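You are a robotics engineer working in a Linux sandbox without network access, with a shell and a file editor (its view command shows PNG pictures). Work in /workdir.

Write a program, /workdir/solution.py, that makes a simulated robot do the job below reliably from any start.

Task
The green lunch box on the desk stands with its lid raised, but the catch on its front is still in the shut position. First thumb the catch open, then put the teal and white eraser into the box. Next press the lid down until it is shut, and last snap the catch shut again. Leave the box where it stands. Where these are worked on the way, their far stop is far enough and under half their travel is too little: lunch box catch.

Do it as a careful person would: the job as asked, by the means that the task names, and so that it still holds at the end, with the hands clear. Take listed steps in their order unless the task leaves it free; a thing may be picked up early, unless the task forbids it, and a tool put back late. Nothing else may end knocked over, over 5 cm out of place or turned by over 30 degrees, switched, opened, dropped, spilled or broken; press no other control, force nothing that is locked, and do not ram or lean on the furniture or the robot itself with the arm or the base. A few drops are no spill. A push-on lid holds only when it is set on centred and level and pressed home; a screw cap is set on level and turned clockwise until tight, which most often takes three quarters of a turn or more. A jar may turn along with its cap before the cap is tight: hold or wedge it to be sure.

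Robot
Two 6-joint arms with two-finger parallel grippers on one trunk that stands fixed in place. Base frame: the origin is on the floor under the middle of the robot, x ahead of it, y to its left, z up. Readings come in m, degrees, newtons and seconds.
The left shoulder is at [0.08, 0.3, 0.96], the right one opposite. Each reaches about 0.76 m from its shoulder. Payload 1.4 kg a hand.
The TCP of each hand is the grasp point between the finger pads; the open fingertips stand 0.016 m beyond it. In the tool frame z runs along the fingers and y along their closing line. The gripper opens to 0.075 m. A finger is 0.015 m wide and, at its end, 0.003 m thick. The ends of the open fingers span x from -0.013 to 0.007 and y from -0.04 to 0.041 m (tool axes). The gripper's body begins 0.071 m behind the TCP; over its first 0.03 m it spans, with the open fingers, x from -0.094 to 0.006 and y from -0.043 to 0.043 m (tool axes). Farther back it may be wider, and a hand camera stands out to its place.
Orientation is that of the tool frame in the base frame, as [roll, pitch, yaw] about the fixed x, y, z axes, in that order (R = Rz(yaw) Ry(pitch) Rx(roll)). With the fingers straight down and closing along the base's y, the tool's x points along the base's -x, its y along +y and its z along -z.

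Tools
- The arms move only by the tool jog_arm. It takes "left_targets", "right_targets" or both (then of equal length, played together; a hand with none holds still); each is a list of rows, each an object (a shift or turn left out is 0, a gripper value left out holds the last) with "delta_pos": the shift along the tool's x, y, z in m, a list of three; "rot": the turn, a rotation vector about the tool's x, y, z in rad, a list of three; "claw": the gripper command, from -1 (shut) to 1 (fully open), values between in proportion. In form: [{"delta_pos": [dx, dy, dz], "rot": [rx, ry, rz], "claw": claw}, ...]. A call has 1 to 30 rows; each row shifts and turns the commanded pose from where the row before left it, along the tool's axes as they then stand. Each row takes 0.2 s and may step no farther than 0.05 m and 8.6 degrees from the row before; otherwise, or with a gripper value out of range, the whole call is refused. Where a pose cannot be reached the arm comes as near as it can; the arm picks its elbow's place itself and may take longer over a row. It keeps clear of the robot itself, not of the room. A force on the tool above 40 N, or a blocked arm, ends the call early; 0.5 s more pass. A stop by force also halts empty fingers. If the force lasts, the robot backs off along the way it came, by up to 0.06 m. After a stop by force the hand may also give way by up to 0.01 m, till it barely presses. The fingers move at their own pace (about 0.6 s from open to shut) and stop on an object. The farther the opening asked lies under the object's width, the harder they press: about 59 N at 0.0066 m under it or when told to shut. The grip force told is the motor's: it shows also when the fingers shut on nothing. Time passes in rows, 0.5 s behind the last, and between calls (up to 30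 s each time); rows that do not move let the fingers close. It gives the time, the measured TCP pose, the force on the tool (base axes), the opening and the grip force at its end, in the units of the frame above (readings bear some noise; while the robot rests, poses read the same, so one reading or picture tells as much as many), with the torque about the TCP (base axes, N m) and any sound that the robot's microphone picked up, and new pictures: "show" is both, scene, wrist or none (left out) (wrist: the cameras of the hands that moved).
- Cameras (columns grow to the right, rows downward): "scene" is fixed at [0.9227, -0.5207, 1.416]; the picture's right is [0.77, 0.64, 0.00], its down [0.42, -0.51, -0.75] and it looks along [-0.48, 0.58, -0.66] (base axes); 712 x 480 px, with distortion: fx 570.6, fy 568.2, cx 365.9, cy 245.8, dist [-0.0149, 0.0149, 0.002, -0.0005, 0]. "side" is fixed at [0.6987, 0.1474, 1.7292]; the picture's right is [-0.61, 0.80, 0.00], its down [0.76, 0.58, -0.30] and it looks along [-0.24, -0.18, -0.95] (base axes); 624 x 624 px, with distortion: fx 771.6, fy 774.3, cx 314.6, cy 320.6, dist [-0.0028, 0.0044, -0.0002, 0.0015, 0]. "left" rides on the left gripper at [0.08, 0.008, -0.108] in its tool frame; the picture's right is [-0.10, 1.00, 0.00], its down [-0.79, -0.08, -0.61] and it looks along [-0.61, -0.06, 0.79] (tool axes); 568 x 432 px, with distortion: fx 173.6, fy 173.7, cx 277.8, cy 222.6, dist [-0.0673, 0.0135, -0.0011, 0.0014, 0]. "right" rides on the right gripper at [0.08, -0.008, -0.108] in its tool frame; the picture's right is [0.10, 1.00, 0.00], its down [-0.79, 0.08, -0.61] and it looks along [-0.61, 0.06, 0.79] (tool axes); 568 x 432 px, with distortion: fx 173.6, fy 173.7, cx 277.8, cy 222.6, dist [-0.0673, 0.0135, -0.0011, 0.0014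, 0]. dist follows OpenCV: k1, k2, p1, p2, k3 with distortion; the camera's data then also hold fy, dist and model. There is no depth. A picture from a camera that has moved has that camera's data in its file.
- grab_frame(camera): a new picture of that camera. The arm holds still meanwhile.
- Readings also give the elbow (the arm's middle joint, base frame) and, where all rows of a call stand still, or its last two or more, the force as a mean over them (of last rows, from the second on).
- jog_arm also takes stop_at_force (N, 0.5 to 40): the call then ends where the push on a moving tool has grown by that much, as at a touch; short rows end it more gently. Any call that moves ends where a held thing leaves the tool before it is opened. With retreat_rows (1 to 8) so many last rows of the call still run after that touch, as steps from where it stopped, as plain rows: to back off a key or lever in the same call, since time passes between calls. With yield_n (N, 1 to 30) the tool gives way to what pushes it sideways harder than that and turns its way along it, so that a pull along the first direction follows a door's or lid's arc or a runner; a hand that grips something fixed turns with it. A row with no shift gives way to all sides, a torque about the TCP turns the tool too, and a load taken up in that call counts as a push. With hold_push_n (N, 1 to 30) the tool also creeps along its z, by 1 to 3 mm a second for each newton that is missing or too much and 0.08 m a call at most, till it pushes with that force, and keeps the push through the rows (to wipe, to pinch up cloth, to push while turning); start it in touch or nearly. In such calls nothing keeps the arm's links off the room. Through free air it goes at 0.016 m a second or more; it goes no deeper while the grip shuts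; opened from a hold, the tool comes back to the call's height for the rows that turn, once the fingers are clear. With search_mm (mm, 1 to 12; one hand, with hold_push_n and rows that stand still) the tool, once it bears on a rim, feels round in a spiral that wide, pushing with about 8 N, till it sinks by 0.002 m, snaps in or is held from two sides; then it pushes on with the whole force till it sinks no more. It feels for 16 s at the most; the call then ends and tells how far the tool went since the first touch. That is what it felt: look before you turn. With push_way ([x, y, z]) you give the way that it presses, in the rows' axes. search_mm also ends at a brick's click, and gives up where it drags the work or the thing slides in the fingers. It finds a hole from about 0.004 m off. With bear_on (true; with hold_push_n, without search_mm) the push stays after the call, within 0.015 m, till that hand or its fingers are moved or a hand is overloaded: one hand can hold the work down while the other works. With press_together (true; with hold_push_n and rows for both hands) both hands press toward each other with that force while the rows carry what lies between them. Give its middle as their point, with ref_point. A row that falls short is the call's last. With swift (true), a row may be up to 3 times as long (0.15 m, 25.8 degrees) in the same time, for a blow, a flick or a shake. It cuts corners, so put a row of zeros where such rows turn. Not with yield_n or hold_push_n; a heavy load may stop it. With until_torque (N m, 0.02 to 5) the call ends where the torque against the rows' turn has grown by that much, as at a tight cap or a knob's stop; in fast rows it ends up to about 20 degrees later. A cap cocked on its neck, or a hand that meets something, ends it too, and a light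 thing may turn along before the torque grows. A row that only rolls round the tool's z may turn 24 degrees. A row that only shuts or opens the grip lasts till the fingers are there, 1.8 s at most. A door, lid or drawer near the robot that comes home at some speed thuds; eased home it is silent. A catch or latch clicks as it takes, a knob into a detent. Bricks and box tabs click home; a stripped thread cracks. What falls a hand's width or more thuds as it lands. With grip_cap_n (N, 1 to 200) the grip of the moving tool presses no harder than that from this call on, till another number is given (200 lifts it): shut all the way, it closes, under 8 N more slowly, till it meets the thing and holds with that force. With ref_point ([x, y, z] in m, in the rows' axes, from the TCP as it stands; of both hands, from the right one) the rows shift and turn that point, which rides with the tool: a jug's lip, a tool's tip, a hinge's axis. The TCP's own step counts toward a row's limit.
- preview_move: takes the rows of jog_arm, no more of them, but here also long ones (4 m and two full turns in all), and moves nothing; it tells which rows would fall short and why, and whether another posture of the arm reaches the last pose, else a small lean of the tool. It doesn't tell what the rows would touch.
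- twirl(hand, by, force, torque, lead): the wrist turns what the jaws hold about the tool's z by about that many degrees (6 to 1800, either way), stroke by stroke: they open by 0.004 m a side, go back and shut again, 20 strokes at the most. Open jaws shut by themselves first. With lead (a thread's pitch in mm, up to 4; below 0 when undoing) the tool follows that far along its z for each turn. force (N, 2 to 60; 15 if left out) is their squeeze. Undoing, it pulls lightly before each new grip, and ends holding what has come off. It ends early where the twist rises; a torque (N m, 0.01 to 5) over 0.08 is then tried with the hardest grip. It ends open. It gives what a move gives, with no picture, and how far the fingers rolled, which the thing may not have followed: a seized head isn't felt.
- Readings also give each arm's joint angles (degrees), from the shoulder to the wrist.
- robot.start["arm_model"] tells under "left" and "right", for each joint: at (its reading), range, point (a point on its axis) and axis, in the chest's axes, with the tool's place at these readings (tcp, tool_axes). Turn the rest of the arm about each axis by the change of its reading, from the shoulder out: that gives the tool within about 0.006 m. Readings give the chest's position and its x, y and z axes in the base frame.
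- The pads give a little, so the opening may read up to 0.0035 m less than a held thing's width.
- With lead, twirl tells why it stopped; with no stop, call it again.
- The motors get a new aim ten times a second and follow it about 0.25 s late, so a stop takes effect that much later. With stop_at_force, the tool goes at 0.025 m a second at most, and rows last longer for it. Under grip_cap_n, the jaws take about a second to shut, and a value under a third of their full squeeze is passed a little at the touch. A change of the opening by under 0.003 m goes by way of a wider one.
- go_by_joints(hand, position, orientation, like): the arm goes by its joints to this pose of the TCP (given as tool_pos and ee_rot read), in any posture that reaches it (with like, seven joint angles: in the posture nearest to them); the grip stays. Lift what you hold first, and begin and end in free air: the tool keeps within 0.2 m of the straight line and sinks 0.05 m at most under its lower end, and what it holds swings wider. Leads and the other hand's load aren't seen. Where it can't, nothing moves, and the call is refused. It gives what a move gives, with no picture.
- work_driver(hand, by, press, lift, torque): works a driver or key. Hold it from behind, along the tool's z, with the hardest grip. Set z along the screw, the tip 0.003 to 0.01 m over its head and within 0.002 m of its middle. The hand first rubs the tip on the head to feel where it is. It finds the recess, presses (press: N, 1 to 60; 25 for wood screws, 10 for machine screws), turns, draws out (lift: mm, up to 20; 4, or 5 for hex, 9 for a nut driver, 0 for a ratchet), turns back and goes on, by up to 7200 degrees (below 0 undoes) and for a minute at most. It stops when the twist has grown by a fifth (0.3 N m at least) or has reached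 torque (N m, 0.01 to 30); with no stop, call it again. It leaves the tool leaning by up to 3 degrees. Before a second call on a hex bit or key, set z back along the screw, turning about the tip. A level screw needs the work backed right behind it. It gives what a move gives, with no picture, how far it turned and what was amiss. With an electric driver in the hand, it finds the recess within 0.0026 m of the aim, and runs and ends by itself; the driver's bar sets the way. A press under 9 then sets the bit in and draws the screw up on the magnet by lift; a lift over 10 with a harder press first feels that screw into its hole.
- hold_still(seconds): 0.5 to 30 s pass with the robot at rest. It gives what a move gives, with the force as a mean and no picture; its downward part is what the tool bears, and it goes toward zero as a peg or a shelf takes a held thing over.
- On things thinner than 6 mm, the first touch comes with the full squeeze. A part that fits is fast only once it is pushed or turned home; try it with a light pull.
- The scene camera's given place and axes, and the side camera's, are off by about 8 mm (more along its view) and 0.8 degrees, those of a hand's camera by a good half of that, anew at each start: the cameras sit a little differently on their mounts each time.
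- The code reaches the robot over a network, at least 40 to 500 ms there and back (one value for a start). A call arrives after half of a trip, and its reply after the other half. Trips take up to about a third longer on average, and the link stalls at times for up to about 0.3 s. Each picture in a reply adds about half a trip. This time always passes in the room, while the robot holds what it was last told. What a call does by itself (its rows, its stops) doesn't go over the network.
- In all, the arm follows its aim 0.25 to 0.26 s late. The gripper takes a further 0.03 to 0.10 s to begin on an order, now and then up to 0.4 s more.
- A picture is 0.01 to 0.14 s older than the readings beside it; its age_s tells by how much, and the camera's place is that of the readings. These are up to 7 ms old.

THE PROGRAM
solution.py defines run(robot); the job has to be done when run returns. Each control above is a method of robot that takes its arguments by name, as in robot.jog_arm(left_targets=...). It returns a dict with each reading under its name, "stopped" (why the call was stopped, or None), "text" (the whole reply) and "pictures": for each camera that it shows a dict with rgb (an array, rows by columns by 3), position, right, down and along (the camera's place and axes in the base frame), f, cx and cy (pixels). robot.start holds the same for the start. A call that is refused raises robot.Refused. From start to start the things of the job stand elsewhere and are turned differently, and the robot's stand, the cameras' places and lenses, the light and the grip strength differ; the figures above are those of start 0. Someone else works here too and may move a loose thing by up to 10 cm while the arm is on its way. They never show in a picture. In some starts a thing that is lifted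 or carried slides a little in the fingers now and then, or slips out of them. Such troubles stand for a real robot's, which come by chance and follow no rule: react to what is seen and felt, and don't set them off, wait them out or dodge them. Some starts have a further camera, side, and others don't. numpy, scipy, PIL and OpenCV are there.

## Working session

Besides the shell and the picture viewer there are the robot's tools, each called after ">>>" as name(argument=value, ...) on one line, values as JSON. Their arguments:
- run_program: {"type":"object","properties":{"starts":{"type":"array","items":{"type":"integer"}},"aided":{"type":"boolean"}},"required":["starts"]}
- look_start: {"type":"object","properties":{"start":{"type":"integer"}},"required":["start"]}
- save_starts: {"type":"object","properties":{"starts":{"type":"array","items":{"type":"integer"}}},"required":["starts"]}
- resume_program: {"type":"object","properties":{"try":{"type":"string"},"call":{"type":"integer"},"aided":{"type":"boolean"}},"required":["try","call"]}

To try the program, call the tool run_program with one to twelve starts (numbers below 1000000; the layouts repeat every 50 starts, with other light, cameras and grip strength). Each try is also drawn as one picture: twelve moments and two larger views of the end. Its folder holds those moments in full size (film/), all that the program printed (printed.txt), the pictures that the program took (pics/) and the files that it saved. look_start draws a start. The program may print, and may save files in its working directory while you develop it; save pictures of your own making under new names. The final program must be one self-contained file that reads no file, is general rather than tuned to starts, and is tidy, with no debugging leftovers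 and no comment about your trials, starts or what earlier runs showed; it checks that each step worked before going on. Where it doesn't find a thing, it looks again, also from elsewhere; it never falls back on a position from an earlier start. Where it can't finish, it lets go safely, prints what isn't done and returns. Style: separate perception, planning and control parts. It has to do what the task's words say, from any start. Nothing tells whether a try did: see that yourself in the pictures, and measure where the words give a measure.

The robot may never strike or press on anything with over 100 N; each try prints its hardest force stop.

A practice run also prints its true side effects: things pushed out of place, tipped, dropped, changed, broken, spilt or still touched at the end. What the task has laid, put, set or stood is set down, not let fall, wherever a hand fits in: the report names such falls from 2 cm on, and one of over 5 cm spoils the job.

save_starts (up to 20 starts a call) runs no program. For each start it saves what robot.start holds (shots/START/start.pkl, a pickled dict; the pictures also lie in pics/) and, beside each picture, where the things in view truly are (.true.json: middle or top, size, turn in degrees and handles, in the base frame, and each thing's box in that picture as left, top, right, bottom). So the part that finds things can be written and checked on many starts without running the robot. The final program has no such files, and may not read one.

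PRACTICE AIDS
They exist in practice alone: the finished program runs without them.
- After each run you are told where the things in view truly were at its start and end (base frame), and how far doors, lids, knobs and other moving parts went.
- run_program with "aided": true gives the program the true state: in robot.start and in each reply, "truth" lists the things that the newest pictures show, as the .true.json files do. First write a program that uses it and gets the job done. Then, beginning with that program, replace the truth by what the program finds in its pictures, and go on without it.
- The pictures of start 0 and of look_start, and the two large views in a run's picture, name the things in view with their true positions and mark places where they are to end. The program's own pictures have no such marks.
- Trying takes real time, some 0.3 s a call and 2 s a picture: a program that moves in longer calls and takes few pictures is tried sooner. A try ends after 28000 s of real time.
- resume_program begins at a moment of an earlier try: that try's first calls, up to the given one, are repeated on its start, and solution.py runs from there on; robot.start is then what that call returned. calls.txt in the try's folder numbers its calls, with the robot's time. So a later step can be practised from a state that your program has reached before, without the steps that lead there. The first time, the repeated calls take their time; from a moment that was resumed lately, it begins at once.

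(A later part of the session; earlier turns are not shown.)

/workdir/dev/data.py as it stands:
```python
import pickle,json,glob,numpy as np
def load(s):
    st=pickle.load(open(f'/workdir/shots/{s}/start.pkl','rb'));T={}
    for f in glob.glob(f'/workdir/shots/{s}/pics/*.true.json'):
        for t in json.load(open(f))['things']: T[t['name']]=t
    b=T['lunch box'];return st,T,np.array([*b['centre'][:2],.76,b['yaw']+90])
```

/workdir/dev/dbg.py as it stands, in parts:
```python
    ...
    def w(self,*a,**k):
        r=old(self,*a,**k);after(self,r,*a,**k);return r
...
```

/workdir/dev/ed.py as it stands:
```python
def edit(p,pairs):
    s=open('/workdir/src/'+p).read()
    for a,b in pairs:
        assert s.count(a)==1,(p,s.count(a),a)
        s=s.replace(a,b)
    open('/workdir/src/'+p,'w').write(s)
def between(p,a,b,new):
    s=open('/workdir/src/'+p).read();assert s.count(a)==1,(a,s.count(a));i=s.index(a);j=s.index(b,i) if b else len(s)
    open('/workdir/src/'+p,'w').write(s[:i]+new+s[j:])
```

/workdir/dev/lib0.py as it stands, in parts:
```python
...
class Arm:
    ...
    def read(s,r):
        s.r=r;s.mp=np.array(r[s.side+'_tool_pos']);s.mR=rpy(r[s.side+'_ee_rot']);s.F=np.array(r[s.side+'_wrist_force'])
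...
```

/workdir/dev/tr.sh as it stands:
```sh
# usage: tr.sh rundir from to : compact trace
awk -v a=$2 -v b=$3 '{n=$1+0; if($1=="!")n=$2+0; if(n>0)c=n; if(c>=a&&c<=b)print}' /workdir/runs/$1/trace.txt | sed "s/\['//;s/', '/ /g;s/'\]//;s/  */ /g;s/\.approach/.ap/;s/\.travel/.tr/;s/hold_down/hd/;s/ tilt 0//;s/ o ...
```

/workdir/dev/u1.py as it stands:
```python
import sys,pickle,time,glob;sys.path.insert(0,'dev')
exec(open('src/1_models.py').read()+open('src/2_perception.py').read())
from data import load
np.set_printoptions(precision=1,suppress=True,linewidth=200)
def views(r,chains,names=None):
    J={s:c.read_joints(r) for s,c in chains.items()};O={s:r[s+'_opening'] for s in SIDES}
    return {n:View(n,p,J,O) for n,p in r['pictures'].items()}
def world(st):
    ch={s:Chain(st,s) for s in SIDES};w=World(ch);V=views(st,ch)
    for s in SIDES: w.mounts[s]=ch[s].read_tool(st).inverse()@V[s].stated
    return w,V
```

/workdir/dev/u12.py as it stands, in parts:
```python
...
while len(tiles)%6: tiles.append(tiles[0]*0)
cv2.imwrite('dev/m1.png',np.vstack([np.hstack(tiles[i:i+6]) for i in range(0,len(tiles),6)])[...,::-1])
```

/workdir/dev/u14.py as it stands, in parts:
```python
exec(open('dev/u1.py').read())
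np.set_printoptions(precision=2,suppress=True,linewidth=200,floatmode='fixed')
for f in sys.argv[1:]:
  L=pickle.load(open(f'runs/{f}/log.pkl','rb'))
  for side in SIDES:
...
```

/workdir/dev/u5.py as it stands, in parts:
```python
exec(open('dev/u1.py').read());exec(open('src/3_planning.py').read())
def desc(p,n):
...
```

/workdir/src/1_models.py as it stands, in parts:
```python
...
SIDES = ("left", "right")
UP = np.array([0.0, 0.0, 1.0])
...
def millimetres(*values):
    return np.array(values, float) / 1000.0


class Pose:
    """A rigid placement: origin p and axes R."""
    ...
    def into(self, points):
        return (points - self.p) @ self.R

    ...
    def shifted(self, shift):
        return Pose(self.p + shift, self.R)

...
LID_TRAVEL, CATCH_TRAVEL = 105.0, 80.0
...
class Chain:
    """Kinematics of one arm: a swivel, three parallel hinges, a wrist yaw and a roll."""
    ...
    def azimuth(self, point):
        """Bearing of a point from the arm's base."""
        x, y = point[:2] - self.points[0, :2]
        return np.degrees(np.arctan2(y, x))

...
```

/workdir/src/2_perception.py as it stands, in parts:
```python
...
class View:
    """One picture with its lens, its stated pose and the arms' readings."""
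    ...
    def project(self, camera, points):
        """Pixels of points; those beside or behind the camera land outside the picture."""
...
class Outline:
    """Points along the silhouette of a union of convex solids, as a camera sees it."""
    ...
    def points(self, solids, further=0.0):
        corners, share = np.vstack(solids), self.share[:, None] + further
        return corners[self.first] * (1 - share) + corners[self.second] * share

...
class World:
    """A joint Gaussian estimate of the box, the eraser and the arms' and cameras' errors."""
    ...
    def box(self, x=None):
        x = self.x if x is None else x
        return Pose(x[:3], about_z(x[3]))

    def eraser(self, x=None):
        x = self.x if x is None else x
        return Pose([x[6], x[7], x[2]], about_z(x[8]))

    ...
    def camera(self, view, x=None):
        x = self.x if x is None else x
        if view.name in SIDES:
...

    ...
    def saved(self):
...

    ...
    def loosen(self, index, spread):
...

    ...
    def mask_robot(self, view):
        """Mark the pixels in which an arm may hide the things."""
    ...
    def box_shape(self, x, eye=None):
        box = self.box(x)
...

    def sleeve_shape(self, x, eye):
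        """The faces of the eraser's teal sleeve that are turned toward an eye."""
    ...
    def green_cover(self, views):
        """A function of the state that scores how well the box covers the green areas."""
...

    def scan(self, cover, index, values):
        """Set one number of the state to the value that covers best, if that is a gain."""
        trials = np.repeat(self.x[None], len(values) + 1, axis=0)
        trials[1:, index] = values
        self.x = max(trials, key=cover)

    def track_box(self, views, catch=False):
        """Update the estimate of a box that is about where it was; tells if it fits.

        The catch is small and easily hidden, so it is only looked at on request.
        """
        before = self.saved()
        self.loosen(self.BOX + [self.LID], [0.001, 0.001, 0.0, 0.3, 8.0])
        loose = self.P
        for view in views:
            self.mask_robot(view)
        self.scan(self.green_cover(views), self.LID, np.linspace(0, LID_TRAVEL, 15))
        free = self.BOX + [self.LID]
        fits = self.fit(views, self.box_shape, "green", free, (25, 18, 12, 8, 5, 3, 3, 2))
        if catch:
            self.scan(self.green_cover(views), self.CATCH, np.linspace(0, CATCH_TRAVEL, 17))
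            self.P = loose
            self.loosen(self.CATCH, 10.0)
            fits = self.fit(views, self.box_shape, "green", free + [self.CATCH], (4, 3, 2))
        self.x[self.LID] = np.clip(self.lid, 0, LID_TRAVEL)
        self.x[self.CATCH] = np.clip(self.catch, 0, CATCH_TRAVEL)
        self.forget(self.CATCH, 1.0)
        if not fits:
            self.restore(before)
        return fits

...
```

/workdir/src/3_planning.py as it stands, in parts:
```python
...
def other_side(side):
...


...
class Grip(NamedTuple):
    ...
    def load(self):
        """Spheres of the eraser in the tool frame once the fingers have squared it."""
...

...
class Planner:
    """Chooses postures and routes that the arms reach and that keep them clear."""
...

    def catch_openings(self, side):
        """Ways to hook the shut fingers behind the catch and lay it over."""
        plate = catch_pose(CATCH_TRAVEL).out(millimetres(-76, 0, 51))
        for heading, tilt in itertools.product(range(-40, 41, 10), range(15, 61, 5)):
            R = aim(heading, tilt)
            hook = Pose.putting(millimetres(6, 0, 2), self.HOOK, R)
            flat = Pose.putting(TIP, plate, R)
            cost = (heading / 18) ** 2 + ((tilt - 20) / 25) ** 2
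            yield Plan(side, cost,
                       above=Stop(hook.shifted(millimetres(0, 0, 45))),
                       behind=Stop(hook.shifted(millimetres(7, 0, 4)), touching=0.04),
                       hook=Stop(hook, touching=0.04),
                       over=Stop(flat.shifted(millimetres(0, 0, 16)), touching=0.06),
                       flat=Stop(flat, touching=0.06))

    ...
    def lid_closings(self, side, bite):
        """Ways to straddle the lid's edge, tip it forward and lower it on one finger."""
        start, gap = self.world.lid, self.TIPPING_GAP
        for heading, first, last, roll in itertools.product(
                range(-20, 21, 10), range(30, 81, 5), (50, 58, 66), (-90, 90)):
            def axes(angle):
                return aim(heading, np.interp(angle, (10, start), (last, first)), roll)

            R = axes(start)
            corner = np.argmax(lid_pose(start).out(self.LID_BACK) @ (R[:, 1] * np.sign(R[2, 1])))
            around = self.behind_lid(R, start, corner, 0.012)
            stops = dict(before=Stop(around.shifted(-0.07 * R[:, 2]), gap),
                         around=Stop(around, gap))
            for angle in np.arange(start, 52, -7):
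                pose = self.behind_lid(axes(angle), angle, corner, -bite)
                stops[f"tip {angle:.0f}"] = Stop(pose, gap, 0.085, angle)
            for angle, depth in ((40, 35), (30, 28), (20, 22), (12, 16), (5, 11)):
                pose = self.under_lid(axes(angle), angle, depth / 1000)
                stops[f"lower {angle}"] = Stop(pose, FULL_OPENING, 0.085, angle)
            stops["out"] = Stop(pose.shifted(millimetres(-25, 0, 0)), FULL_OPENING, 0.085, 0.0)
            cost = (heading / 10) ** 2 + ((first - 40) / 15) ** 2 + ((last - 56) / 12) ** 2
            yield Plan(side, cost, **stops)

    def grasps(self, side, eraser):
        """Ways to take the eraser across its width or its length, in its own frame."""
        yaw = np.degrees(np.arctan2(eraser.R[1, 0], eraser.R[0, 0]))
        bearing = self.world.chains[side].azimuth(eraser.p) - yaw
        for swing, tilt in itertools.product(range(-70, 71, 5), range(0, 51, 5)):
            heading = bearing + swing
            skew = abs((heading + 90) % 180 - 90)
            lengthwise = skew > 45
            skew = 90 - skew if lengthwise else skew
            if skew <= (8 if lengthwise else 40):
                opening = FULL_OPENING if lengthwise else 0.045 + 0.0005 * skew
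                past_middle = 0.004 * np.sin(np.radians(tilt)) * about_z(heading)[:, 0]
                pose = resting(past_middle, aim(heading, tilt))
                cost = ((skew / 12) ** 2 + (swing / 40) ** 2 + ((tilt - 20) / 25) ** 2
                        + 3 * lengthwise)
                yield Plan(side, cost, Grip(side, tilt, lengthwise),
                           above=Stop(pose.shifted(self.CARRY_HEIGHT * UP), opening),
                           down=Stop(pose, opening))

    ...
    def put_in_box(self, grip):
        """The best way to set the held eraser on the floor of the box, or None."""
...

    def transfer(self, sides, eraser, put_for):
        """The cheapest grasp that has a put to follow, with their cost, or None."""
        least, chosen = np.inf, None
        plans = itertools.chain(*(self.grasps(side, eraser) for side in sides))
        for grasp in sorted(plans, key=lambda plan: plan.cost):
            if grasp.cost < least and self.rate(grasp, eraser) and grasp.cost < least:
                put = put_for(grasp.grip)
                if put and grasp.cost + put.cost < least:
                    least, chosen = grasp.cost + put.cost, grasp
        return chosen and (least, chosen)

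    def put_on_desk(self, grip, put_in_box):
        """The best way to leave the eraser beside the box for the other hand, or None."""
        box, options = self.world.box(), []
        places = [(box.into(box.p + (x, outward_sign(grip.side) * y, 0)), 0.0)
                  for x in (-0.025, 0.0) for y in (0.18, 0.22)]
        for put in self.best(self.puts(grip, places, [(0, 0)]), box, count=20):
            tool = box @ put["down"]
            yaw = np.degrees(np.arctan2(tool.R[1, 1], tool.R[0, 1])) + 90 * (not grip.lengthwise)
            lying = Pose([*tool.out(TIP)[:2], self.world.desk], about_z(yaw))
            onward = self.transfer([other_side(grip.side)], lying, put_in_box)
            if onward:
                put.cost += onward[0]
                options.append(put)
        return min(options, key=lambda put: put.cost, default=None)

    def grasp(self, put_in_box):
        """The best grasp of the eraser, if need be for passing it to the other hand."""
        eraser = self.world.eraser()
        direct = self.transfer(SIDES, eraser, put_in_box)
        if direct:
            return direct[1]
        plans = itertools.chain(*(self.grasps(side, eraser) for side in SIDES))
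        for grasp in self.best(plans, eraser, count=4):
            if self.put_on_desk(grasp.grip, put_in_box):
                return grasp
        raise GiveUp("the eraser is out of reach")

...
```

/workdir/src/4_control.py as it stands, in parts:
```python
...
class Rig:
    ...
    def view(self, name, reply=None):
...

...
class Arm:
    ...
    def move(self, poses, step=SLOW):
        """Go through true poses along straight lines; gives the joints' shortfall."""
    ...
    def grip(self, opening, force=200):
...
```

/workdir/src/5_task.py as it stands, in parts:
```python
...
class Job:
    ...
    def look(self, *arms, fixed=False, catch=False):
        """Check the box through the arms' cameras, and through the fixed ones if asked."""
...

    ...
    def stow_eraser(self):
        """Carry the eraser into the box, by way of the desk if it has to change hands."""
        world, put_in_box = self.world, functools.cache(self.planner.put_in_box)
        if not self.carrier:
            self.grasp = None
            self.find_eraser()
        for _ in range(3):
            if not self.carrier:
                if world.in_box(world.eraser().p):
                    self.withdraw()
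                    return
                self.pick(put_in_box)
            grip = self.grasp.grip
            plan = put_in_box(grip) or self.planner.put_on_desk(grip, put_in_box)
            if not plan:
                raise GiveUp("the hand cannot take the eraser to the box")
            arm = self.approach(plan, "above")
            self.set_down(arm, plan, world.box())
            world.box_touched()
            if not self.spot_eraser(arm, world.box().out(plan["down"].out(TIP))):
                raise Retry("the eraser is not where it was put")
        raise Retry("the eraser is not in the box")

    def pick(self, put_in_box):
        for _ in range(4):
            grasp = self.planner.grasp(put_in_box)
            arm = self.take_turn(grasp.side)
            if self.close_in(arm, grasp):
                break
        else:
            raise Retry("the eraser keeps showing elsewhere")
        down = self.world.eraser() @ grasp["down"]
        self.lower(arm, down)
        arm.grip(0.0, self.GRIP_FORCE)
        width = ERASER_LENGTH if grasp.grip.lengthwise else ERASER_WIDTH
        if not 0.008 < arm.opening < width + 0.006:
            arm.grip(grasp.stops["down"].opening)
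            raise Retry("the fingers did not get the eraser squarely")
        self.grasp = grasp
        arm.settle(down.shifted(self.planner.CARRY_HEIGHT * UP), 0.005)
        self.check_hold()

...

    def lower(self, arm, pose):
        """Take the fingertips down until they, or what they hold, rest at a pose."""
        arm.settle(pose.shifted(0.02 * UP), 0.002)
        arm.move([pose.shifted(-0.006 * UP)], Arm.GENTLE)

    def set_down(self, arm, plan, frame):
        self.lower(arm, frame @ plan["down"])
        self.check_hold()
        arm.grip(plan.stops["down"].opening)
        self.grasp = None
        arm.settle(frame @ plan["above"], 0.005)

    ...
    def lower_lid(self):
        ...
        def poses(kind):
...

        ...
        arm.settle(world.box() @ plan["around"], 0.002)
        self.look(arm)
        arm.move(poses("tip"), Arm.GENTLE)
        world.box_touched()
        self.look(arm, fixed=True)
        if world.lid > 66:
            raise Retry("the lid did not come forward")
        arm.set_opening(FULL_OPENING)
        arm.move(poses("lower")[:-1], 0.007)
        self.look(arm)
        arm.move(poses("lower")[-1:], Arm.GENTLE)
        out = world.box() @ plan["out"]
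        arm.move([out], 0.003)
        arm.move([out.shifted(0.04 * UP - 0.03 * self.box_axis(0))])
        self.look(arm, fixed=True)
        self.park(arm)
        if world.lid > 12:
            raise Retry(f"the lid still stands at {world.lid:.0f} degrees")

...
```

```bash
cd /workdir && sh dev/tr.sh 013_start24 70 88 | cut -c1-130; sh dev/tr.sh 013_start21 43 60 | cut -c1-150; cat > dev/ov.py <<'E'
exec(open('dev/u1.py').read())
f=sys.argv[1];L=pickle.load(open(f'runs/{f}/log.pkl','rb'));tiles=[]
for i in map(int,sys.argv[2:]):
    e=L['log'][i];w=World({s:Chain(L['start'],s) for s in SIDES});w.mounts={k:Pose(*m) for k,m in e['mounts'].items()};w.x=e['after']
    for v in e['views']:
        V=View(v['name'],v['picture'],v['joints'],v['openings']);w.mask_robot(V);im=V.rgb.copy();im[~V.free]=im[~V.free]*.6+(60,0,0)
        cam=w.camera(V);solids=w.box_shape(w.x) if e['kind']=='box' else w.sleeve_shape(w.x,cam.p);o=Outline(V,cam,solids)
        im=cv2.resize(im,None,fx=1,fy=1)
        for p in V.project(cam,o.points(solids)): cv2.circle(im,(int(round(p[0])),int(round(p[1]))),1,(255,0,255),-1)
        im=cv2.resize(im,(640,480));cv2.putText(im,f"{i} {v['name']}",(5,20),0,.6,(255,255,0),2);tiles.append(im)
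if len(tiles)%2: tiles.append(tiles[0]*0)
cv2.imwrite('dev/m1.png',np.vstack([np.hstack(tiles[i:i+2]) for i in range(0,len(tiles),2)])[...,::-1])
E
python3 dev/ov.py 013_start21 $(grep -E "^ *4[79] BOX" runs/013_start21/trace.txt | sed 's/.*BOX\[\([0-9]*\).*/\1/')
```

```text
 71 BOX[16] True ri7 sc9 [ 1 -2 -1] 450,-146,-11 L105.0 C77 | 459,-146,-11 L105.0 C80.0
72 149s r sl.lower_lid.ap (65,-1,205 a-0 t50 r-91) F [ 2 0 -1] op 50
73 150s r sl.lower_lid.ap (69,0,210 a0 t50 r-89) F [0 0 0] op 50
74 152s r sl.lower_lid (120,-2,161 a-0 t50 r-90) F [0 0 0] op 50
75 153s r sl.lower_lid (121,1,163 a0 t50 r-90) F [0 0 0] op 50
 76 BOX[17] True ri7 [0 1 0] 449,-146,-11 L105.0 C77 | 459,-146,-11 L105.0 C80.0
78 162s r sl.lower_lid (-5,-0,147 a-1 t52 r-90) F [ 0 0 -3] op 51
 80 BOX[18] True ri7 sc10 [ 2 -2 1] 450,-146,-11 L54.5 C77 | 459,-146,-11 L53.9 C80.0
81 168s r sl.lower_lid (-32,-1,89 a-1 t49 r-91) F [1 0 0] op 74
 82 BOX[19] True ri8 [0 0 0] 450,-146,-11 L10.7 C77 | 459,-146,-11 L9.9 C80.0
83 170s r sl.lower_lid (-38,-2,75 a-1 t49 r-92) F [1 1 1] op 74
 ! 84 {'heard': 'click'}
84 172s r sl.lower_lid (-60,-1,78 a-1 t50 r-91) F [-2 0 2] op 74
85 175s r sl.lower_lid (-89,3,121 a0 t50 r-90) F [-3 0 2] op 74
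 87 BOX[20] True ri10 sc10 [ 5 -1 0] 446,-145,-11 L1.7 C77 | 453,-145,-11 L-0.0 C80.0
88 179s r sl.lower_lid.park (-67,-234,154 a16 t10 r-1) F [0 0 1] op 74
PAIR right 0.5 (-15,-30,77 a31 t20 r-45) left 0.0 (-80,0,50 a0 t50 r90)
 45 BOX[6] True le8 ri7/52 sc7 [4 1 2] [-1 1 2] 587,-185,2 L104.1 C79 | 580,-188,2 L105.0 C80.0
 45 ERASER[7] True le:0.47 ri:0.38 sc:0.27 le7/11 at 451,51,241 ([0.444, 0.042, 0.766], -118.0, 0)
46 105s r se.pick.close_in.tr (-130,243,80 a55 t25 r0) F [ 0 1 -1] op 47
 47 BOX[8] True ri6/23 [ 0 -3 0] 586,-185,2 L40.5 C79 | 580,-188,2 L105.0 C80.0
 47 ERASER[9] True ri:0.52 ri10/23 at 450,46,243 ([0.444, 0.042, 0.766], -118.0, 0)
48 111s r se.pick.close_in (-128,236,34 a57 t25 r-0) F [ 0 1 -2] op 47
 49 BOX[10] False ri2/12 [0 0 0] 586,-184,2 L40.6 C79 | 580,-188,2 L105.0 C80.0
 49 ERASER[11] True ri:0.52 ri10/24 at 454,47,243 ([0.444, 0.042, 0.766], -118.0, 0)
50 115s r se.pick.lower (-126,234,21 a57 t24 r0) F [ 0 1 -1] op 47
51 117s r se.pick.lower (-122,237,25 a57 t25 r-1) F [ 0 0 -1] op 47
52 118s r se.pick.lower (-124,237,21 a58 t25 r0) F [-1 -1 2] op 47
53 121s r se.pick.lower (-123,237,6 a57 t25 r-0) F [ 1 1 -5] op 47
55 127s r se.pick (-127,234,59 a58 t24 r1) F [ 0 -1 3] op 21
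56 128s r se.pick (-126,236,65 a58 t25 r1) F [0 0 1] op 21
57 132s r se.ap.tr (-14,-3,77 a10 t25 r-0) F [0 0 0] op 21
 59 BOX[12] True ri7 sc7 [-2 4 0] 586,-185,2 L104.5 C79 | 580,-188,2 L105.0 C80.0
60 135s r se.ap (-1,1,67 a10 t25 r-1) F [ 1 0 -1] op 21
```

View /workdir/dev/m1.png

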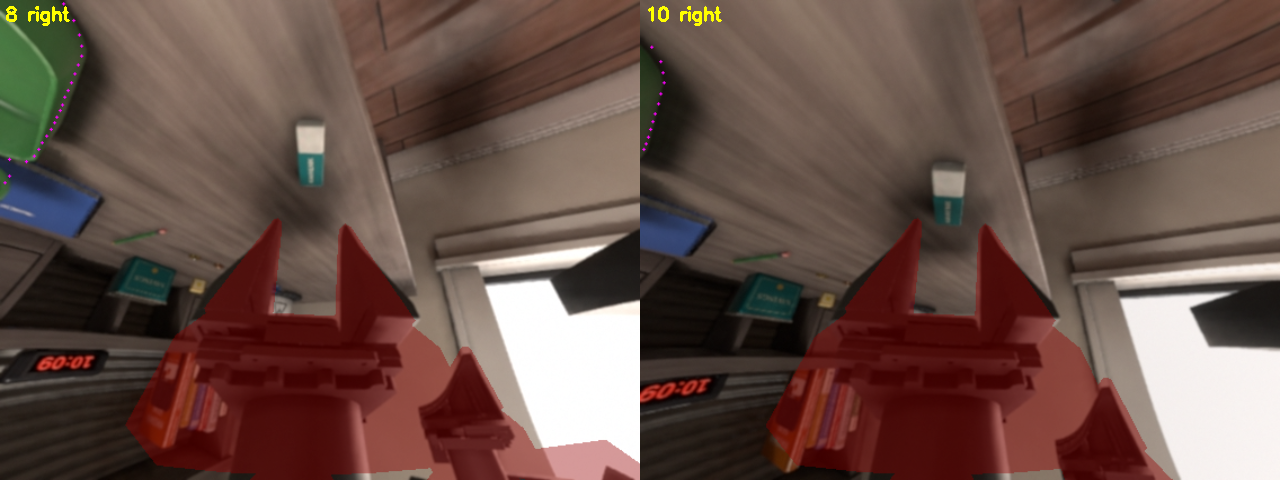

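```bash
cd /workdir && python3 - <<'E'
import sys;sys.path.insert(0,'/workdir/dev')
from ed import *
edit('2_perception.py',[('''    def scan(self, cover, index, values):
        """Set one number of the state to the value that covers best, if that is a gain."""
        trials = np.repeat(self.x[None], len(values) + 1, axis=0)
        trials[1:, index] = values
        self.x = max(trials, key=cover)
''','''    def scan(self, cover, index, values, least_gain=0.0):
        """Set one number of the state to the value that covers best, if that is a gain."""
        trials = np.repeat(self.x[None], len(values), axis=0)
        trials[:, index] = values
        best = max(trials, key=cover)
        if cover(best) > cover(self.x) + least_gain:
            self.x = best
'''),('''        The catch is small and easily hidden, so it is only looked at on request.
        """
        before = self.saved()
        self.loosen(self.BOX + [self.LID], [0.001, 0.001, 0.0, 0.3, 8.0])
''','''        A hand camera may show too little of the lid to tell that it has swung, and the
        catch is small and easily hidden, so it is only looked at on request.
        """
        before, overview = self.saved(), any(view.name not in SIDES for view in views)
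        self.loosen(self.BOX + [self.LID], [0.001, 0.001, 0.0, 0.3, 8.0 if overview else 1.0])
'''),('''        self.scan(self.green_cover(views), self.LID, np.linspace(0, LID_TRAVEL, 15))
        free =''','''        if overview:
            self.scan(self.green_cover(views), self.LID, np.linspace(0, LID_TRAVEL, 15), 3e-4)
        free =''')])
edit('3_planning.py',[('(12, 16), (5, 11))','(12, 16), (6, 11))'),('millimetres(-25, 0, 0)), FULL','millimetres(-25, 0, 5)), FULL'),
('range(-70, 71, 5), range(0, 51, 5))','range(-70, 71, 5), range(0, 71, 5))'),
('''        """The best way to leave the eraser beside the box for the other hand, or None."""''','''        """The best way to leave the eraser beside the box for a better grasp, or None."""'''),
('self.transfer([other_side(grip.side)], lying, put_in_box)','self.transfer(lying, put_in_box)'),
('def transfer(self, sides, eraser, put_for):','def transfer(self, eraser, put_in_box):'),
('''        plans = itertools.chain(*(self.grasps(side, eraser) for side in sides))
        for grasp in sorted(plans, key=lambda plan: plan.cost):''','''        for grasp in sorted(self.grasps(eraser), key=lambda plan: plan.cost):'''),
('put = put_for(grasp.grip)','put = put_in_box(grasp.grip)'),
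('self.transfer(SIDES, eraser, put_in_box)','self.transfer(eraser, put_in_box)'),
('''        plans = itertools.chain(*(self.grasps(side, eraser) for side in SIDES))
        for grasp in self.best(plans, eraser, count=4):''','''        for grasp in self.best(self.grasps(eraser), eraser, count=4):'''),
('if need be for passing it to the other hand.','if need be one for setting it down on the way.'),
('def grasps(self, side, eraser):','def grasps(self, eraser):'),
('''        bearing = self.world.chains[side].azimuth(eraser.p) - yaw
        for swing, tilt in itertools.product(range(-70, 71, 5), range(0, 71, 5)):
            heading = bearing + swing
''','''        for side, swing, tilt in itertools.product(SIDES, range(-70, 71, 5), range(0, 71, 5)):
            heading = self.world.chains[side].azimuth(eraser.p) - yaw + swing
''')])
edit('5_task.py',[('''        arm.move(poses("lower")[:-1], 0.007)
        self.look(arm)
''','''        arm.move(poses("lower")[:-1], 0.007)
        self.look(arm, fixed=True)
'''),('self.lower(arm, down)','self.lower(arm, down, 0.006)'),('self.lower(arm, frame @ plan["down"])','self.lower(arm, frame @ plan["down"], 0.002)'),
('def lower(self, arm, pose):','def lower(self, arm, pose, beyond):'),('pose.shifted(-0.006 * UP)','pose.shifted(-beyond * UP)'),
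('''by way of the desk if it has to change hands."""''','''by way of the desk if the grasp has to change."""''')])
E
cat > dev/u17.py <<'E'
exec(open('dev/u5.py').read().split('for s in eval')[0])
rng=np.random.default_rng(int(sys.argv[2]))
for s in eval(sys.argv[1]):
    st,T,x=load(s);w,V=world(st);w.x[:4]=x;e=T['eraser'];P=Planner(w);o=f'{s} b{x[0]:.2f},{x[1]:.2f}'
    w.x[4:6]=105,80;pib=functools.cache(P.put_in_box);t=time.time()
    for i in range(8):
        while True:
            a=rng.uniform(-1.3,1.3);d=rng.uniform(.06,.1);w.x[6:9]=e['centre'][0]+d*np.cos(a),e['centre'][1]+d*np.sin(a),e['yaw']+rng.uniform(-30,30)
            l=w.box().into(w.eraser().p)
            if l[1]>.135: break
        o+=f' ({w.x[6]:.2f},{w.x[7]:.2f},{w.x[8]%180:.0f})'
        try:
            g=P.grasp(pib);p=pib(g.grip);o+=f'{g.side[0]}{g.grip.tilt}{"L"*g.grip.lengthwise}'+('' if p else 'R')
        except GiveUp: o+='XXX'
    print(o,f'{time.time()-t:.0f}s',flush=True)
E
(timeout 560 python3 dev/u17.py "[3,4,15]" 1 > /tmp/a.txt 2>&1 & timeout 560 python3 dev/u17.py "[16,27,18,26]" 2 > /tmp/b.txt 2>&1; wait; cat /tmp/a.txt /tmp/b.txt); for s in 26 11 10 21 24 27; do grep ERASER runs/013_start$s/trace.txt | sed 's/.*(\[/[/' | uniq | tr '\n' ' '; echo; done
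```

```text
Traceback (most recent call last):
  File "/workdir/dev/u17.py", line 13, in <module>
    g=P.grasp(pib);p=pib(g.grip);o+=f'{g.side[0]}{g.grip.tilt}{"L"*g.grip.lengthwise}'+('' if p else 'R')
                                                               ~~~^~~~~~~~~~~~~~~~~~
TypeError: can't multiply sequence by non-int of type 'numpy.bool'
16 b0.54,-0.12 (0.73,0.01,76)XXX (0.71,0.01,43)XXX (0.74,0.08,36)XXX (0.75,0.04,52)XXX (0.76,0.08,68)XXX (0.73,0.03,48)XXX (0.76,0.05,74)XXX (0.75,0.01,55)XXX 4s
Traceback (most recent call last):
  File "/workdir/dev/u17.py", line 13, in <module>
    g=P.grasp(pib);p=pib(g.grip);o+=f'{g.side[0]}{g.grip.tilt}{"L"*g.grip.lengthwise}'+('' if p else 'R')
                                                               ~~~^~~~~~~~~~~~~~~~~~
TypeError: can't multiply sequence by non-int of type 'numpy.bool'
[0.609, 0.038, 0.766], 37.0, 0) [0.551, -0.219, 0.77], 11.0, 0) 
[0.567, 0.143, 0.766], -171.0, 0) [0.572, -0.216, 0.77], -170.0, 0) 
[0.49, -0.01, 0.766], -97.0, 0) [0.595, -0.181, 0.77], -167.0, 0) 
[0.444, 0.042, 0.766], -118.0, 0) [0.574, -0.19, 0.77], -168.0, 0) 
[0.526, 0.101, 0.766], -46.0, 0) [0.459, -0.125, 0.77], -47.0, 0) 
[0.665, 0.042, 0.766], -109.0, 0) [0.567, -0.128, 0.77], -120.0, 0) 
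```

```bash
cd /workdir && ls -la . src dev && wc -l src/*.py && cat dev/build.sh && cat dev/dbg.py
```

```text
.:
total 116
drwxr-xr-x  8 agent agent  4096 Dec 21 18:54 .
drwxr-xr-x 22 root  root   4096 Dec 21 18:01 ..
drwxr-xr-x  2 agent agent  4096 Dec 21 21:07 dev
drwxr-xr-x  2 agent agent  4096 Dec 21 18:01 pics
drwxr-xr-x 31 agent agent  4096 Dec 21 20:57 runs
drwxr-xr-x 37 agent agent  4096 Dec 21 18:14 shots
-rw-r--r--  1 agent agent 83827 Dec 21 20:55 solution.py
drwxr-xr-x  2 agent agent  4096 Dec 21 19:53 src
drwxr-xr-x  3 agent agent  4096 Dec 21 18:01 start0

dev:
total 860
drwxr-xr-x 2 agent agent   4096 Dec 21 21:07 .
drwxr-xr-x 8 agent agent   4096 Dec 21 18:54 ..
-rw-r--r-- 1 agent agent    157 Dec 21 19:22 build.sh
-rw-r--r-- 1 agent agent    596 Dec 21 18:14 crop.py
-rw-r--r-- 1 agent agent    493 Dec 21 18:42 crop2.py
-rw-r--r-- 1 agent agent    321 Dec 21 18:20 data.py
-rw-r--r-- 1 agent agent   4676 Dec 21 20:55 dbg.py
-rw-r--r-- 1 agent agent    828 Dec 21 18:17 e1.py
-rw-r--r-- 1 agent agent    580 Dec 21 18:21 e2.py
-rw-r--r-- 1 agent agent    529 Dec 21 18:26 e3.py
-rw-r--r-- 1 agent agent    842 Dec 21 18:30 e4.py
-rw-r--r-- 1 agent agent    681 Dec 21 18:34 e5.py
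-rw-r--r-- 1 agent agent    955 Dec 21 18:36 e6.py
-rw-r--r-- 1 agent agent    387 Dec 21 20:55 ed.py
-rw-r--r-- 1 agent agent    642 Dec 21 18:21 g.pkl
-rw-r--r-- 1 agent agent    357 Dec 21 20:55 jl.py
-rw-r--r-- 1 agent agent   1633 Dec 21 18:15 kin.py
-rw-r--r-- 1 agent agent   1793 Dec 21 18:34 lib0.py
-rw-r--r-- 1 agent agent   4275 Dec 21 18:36 lib1.py
-rw-r--r-- 1 agent agent 643078 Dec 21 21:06 m1.png
-rw-r--r-- 1 agent agent    103 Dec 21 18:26 mk.sh
-rw-r--r-- 1 agent agent    714 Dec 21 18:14 mont.py
-rw-r--r-- 1 agent agent    966 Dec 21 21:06 ov.py
-rw-r--r-- 1 agent agent   1723 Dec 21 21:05 scan.py
-rw-r--r-- 1 agent agent    725 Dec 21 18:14 summ.py
-rw-r--r-- 1 agent agent    626 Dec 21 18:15 t1.py
-rw-r--r-- 1 agent agent    697 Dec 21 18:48 t10.py
-rw-r--r-- 1 agent agent    719 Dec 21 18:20 t2.py
-rw-r--r-- 1 agent agent   1869 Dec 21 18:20 t3.py
-rw-r--r-- 1 agent agent    856 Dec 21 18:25 t4.py
-rw-r--r-- 1 agent agent   1497 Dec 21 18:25 t5.py
-rw-r--r-- 1 agent agent   3534 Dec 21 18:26 t6.py
-rw-r--r-- 1 agent agent    775 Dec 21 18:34 t7.py
-rw-r--r-- 1 agent agent    726 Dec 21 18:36 t8.py
-rw-r--r-- 1 agent agent    603 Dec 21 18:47 t9.py
-rw-r--r-- 1 agent agent    288 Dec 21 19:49 tr.sh
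-rw-r--r-- 1 agent agent    561 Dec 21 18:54 u1.py
-rw-r--r-- 1 agent agent    623 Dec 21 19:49 u10.py
-rw-r--r-- 1 agent agent    617 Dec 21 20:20 u11.py
-rw-r--r-- 1 agent agent    694 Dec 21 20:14 u12.py
-rw-r--r-- 1 agent agent   1149 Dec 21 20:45 u13.py
-rw-r--r-- 1 agent agent    575 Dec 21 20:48 u14.py
-rw-r--r-- 1 agent agent    702 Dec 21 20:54 u15.py
-rw-r--r-- 1 agent agent    295 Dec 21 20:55 u16.py
-rw-r--r-- 1 agent agent    832 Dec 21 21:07 u17.py
-rw-r--r-- 1 agent agent    526 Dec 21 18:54 u2.py
-rw-r--r-- 1 agent agent    777 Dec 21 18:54 u3.py
-rw-r--r-- 1 agent agent    865 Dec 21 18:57 u4.py
-rw-r--r-- 1 agent agent   1116 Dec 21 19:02 u5.py
-rw-r--r-- 1 agent agent    455 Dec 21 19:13 u6.py
-rw-r--r-- 1 agent agent   1184 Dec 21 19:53 u7.py
-rw-r--r-- 1 agent agent    574 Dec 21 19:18 u8.py
-rw-r--r-- 1 agent agent    615 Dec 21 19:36 u9.py
-rw-r--r-- 1 agent agent   5509 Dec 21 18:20 vis0.py
-rw-r--r-- 1 agent agent   1312 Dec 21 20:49 x1.py

src:
total 92
drwxr-xr-x 2 agent agent  4096 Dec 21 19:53 .
drwxr-xr-x 8 agent agent  4096 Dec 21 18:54 ..
-rw-r--r-- 1 agent agent 10338 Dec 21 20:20 1_models.py
-rw-r--r-- 1 agent agent 24261 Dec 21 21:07 2_perception.py
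-rw-r--r-- 1 agent agent 21088 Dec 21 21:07 3_planning.py
-rw-r--r-- 1 agent agent  8020 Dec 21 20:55 4_control.py
-rw-r--r-- 1 agent agent 15579 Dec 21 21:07 5_task.py
  266 src/1_models.py
  515 src/2_perception.py
  407 src/3_planning.py
  182 src/4_control.py
  384 src/5_task.py
 1754 total
cd /workdir; cat src/[1-5]_*.py $1 > solution.py; python3 -m pyflakes solution.py 2>/dev/null; python3 -c "import ast;ast.parse(open('solution.py').read())"


import pickle as _pk, time as _tm
np.set_printoptions(precision=1, suppress=True, linewidth=220)
_NOSIDE = True; _LOG = []; _T = {}; _OUT = []
def _say(*a):
    _OUT.append(' '.join(str(x) for x in a))
def _desc(P):
    z=P.R[:,2];tip=P.out(TIP)*1000;az=np.degrees(np.arctan2(z[1],z[0]));t=np.degrees(np.arccos(-z[2]))
    return f"({tip[0]:.0f},{tip[1]:.0f},{tip[2]:.0f} a{az:.0f} t{t:.0f} r{np.degrees(turn_vector(aim(az,t).T@P.R)[2]):.0f})"
def _caller():
    import sys
    f=sys._getframe(2);n=[]
    while f:
        if isinstance(f.f_locals.get('self'),Job) and f.f_code.co_name not in('do','w'): n.append(f.f_code.co_name)
        f=f.f_back
    return '.'.join(n[::-1]).replace('open_catch','oc').replace('stow_eraser','se').replace('shut_lid','sl').replace('shut_catch','sc')
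def _wrap(cls,name,after):
    old=getattr(cls,name)
    def w(self,*a,**k):
        r=old(self,*a,**k);after(self,r,*a,**k);return r
    setattr(cls,name,w)
_N=[0]
def _call(self,r,name,**k):
    _N[0]+=1
    if r.get('truth'):
        for t in (r['truth'] if isinstance(r['truth'],list) else r['truth'].values()): _T[t['name']]=t
    extra={k:v for k,v in r.items() if not k.startswith(('left','right','chest')) and k not in('text','time','truth','pictures','stops so far') and v}
    if extra: _say('   !',_N[0],extra)
_wrap(Rig,'call',_call)
_J=[]
def _send(self,r,*a,**k):
    _J.append((_N[0],self.side,_caller(),self.command.copy(),self.q.copy(),self.heading.copy(),self.bias.copy(),self.lag.copy()))
    J=self.chain.tip_levers(self.q);w=1/np.array([.4,1.,.8,.08,.04,.04]);F=np.linalg.lstsq(J*w[:,None],self.STIFFNESS*np.radians(self.command-self.bias-self.q)*w,rcond=None)[0]
    _say(f"{_N[0]} {self.rig.reading['time']:.0f}s {self.side[0]} {_caller()}",_desc(self.world.box().inverse()@self.tool),'F',np.round(F@self.world.box().R).astype(int),f'op {self.opening*1000:.0f}')
_wrap(Arm,'send',_send)
def _truth():
    if 'lunch box' not in _T: return ''
    b=_T['lunch box'];return f"| {b['centre'][0]*1000:.0f},{b['centre'][1]*1000:.0f},{b['yaw']+90:.0f} tilt {b['tilt']} L{_T.get('lunch box lid',{}).get('now')} C{_T.get('lunch box catch',{}).get('now')}"
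_H=[]
_old_misses=Outline.misses
def _misses(self,view,*a):
    r=_old_misses(self,view,*a);_H.append(f"{view.name[:2]}{10*np.sum(np.abs(r)<1.5)/max(self.count,1):.0f}"+('' if self.count>=60 else f'/{self.count}'));del _H[:-8];return r
Outline.misses=_misses
def _keep(kind,self,x,P,views):
    _LOG.append(dict(n=_N[0],kind=kind,x=x,P=P,after=self.x.copy(),mounts={k:(m.p,m.R) for k,m in self.mounts.items()},truth=dict(_T),views=[_pack(v) for v in views]))
_old_track=World.track_box
def _track(self,views,*a,**k):
    x,P=self.x.copy(),self.P.copy();ok=_old_track(self,views,*a,**k);_keep('box',self,x,P,views)
    jump=[(self.box().into(self.tool(v.name,v.joints[v.name]).out(TIP))-self.box(x).into(self.tool(v.name,v.joints[v.name],x).out(TIP)))*1000 for v in views if v.name in SIDES]
    _say(f"  {_N[0]} BOX[{len(_LOG)-1}]",ok,*_H[-len(views):],*[np.round(j).astype(int) for j in jump],f"{self.x[0]*1000:.0f},{self.x[1]*1000:.0f},{self.x[3]:.0f} L{self.lid:.1f} C{self.catch:.0f}",_truth());return ok
World.track_box=_track
_PK={}
def _pack(v):
    if id(v) not in _PK: _PK[id(v)]=v.rgb,dict(name=v.name,joints=v.joints,openings=v.openings,picture=dict(rgb=v.rgb,position=v.stated.p,right=v.stated.R[:,0],down=v.stated.R[:,1],along=v.stated.R[:,2],f=v.focal[0],fy=v.focal[1],cx=v.centre[0],cy=v.centre[1],dist=v.distortion))
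    r=_PK.pop(id(v))[1];return r
_old_adopt=World.adopt
def _adopt(self,S):
    x,P=self.x.copy(),self.P.copy();ok=_old_adopt(self,S);e=_T.get('eraser');_keep('eraser',self,x,P,[s.view for s in S])
    _say(f"  {_N[0]} ERASER[{len(_LOG)-1}]",ok,*[f'{s.view.name[:2]}:{s.score:.2f}' for s in S],*_H[-1:],f"at {self.x[6]*1000:.0f},{self.x[7]*1000:.0f},{self.x[8]:.0f}",e and (e['centre'],e['yaw'],e['tilt']));return ok
World.adopt=_adopt
if _NOSIDE:
    _wrap(Rig,'__init__',lambda self,r,*a:setattr(self,'cameras',['scene']))
_wrap(Planner,'best_pair',lambda s,r,*a:_say('PAIR',*[f'{p.side} {p.cost:.1f} {_desc(list(p.stops.values())[-1].pose)}' for p in r]))
_run=run
def run(robot):
    import traceback,builtins
    t=_tm.time();g=globals();g['print']=lambda *a:(_say('>>>',*a),builtins.print(*a))
    try: _run(robot)
    except Exception: print(traceback.format_exc()[-1500:])
    open('trace.txt','w').write('\n'.join(_OUT)+'\n');_pk.dump(dict(log=_LOG,joints=_J,start={k:v for k,v in robot.start.items() if k!='pictures'}),open('log.pkl','wb'))
    builtins.print('sounds',[o.split()[1]+o.split()[-1][1:-2] for o in _OUT if 'heard' in o],'calls',_N[0],'real',round(_tm.time()-t))
```

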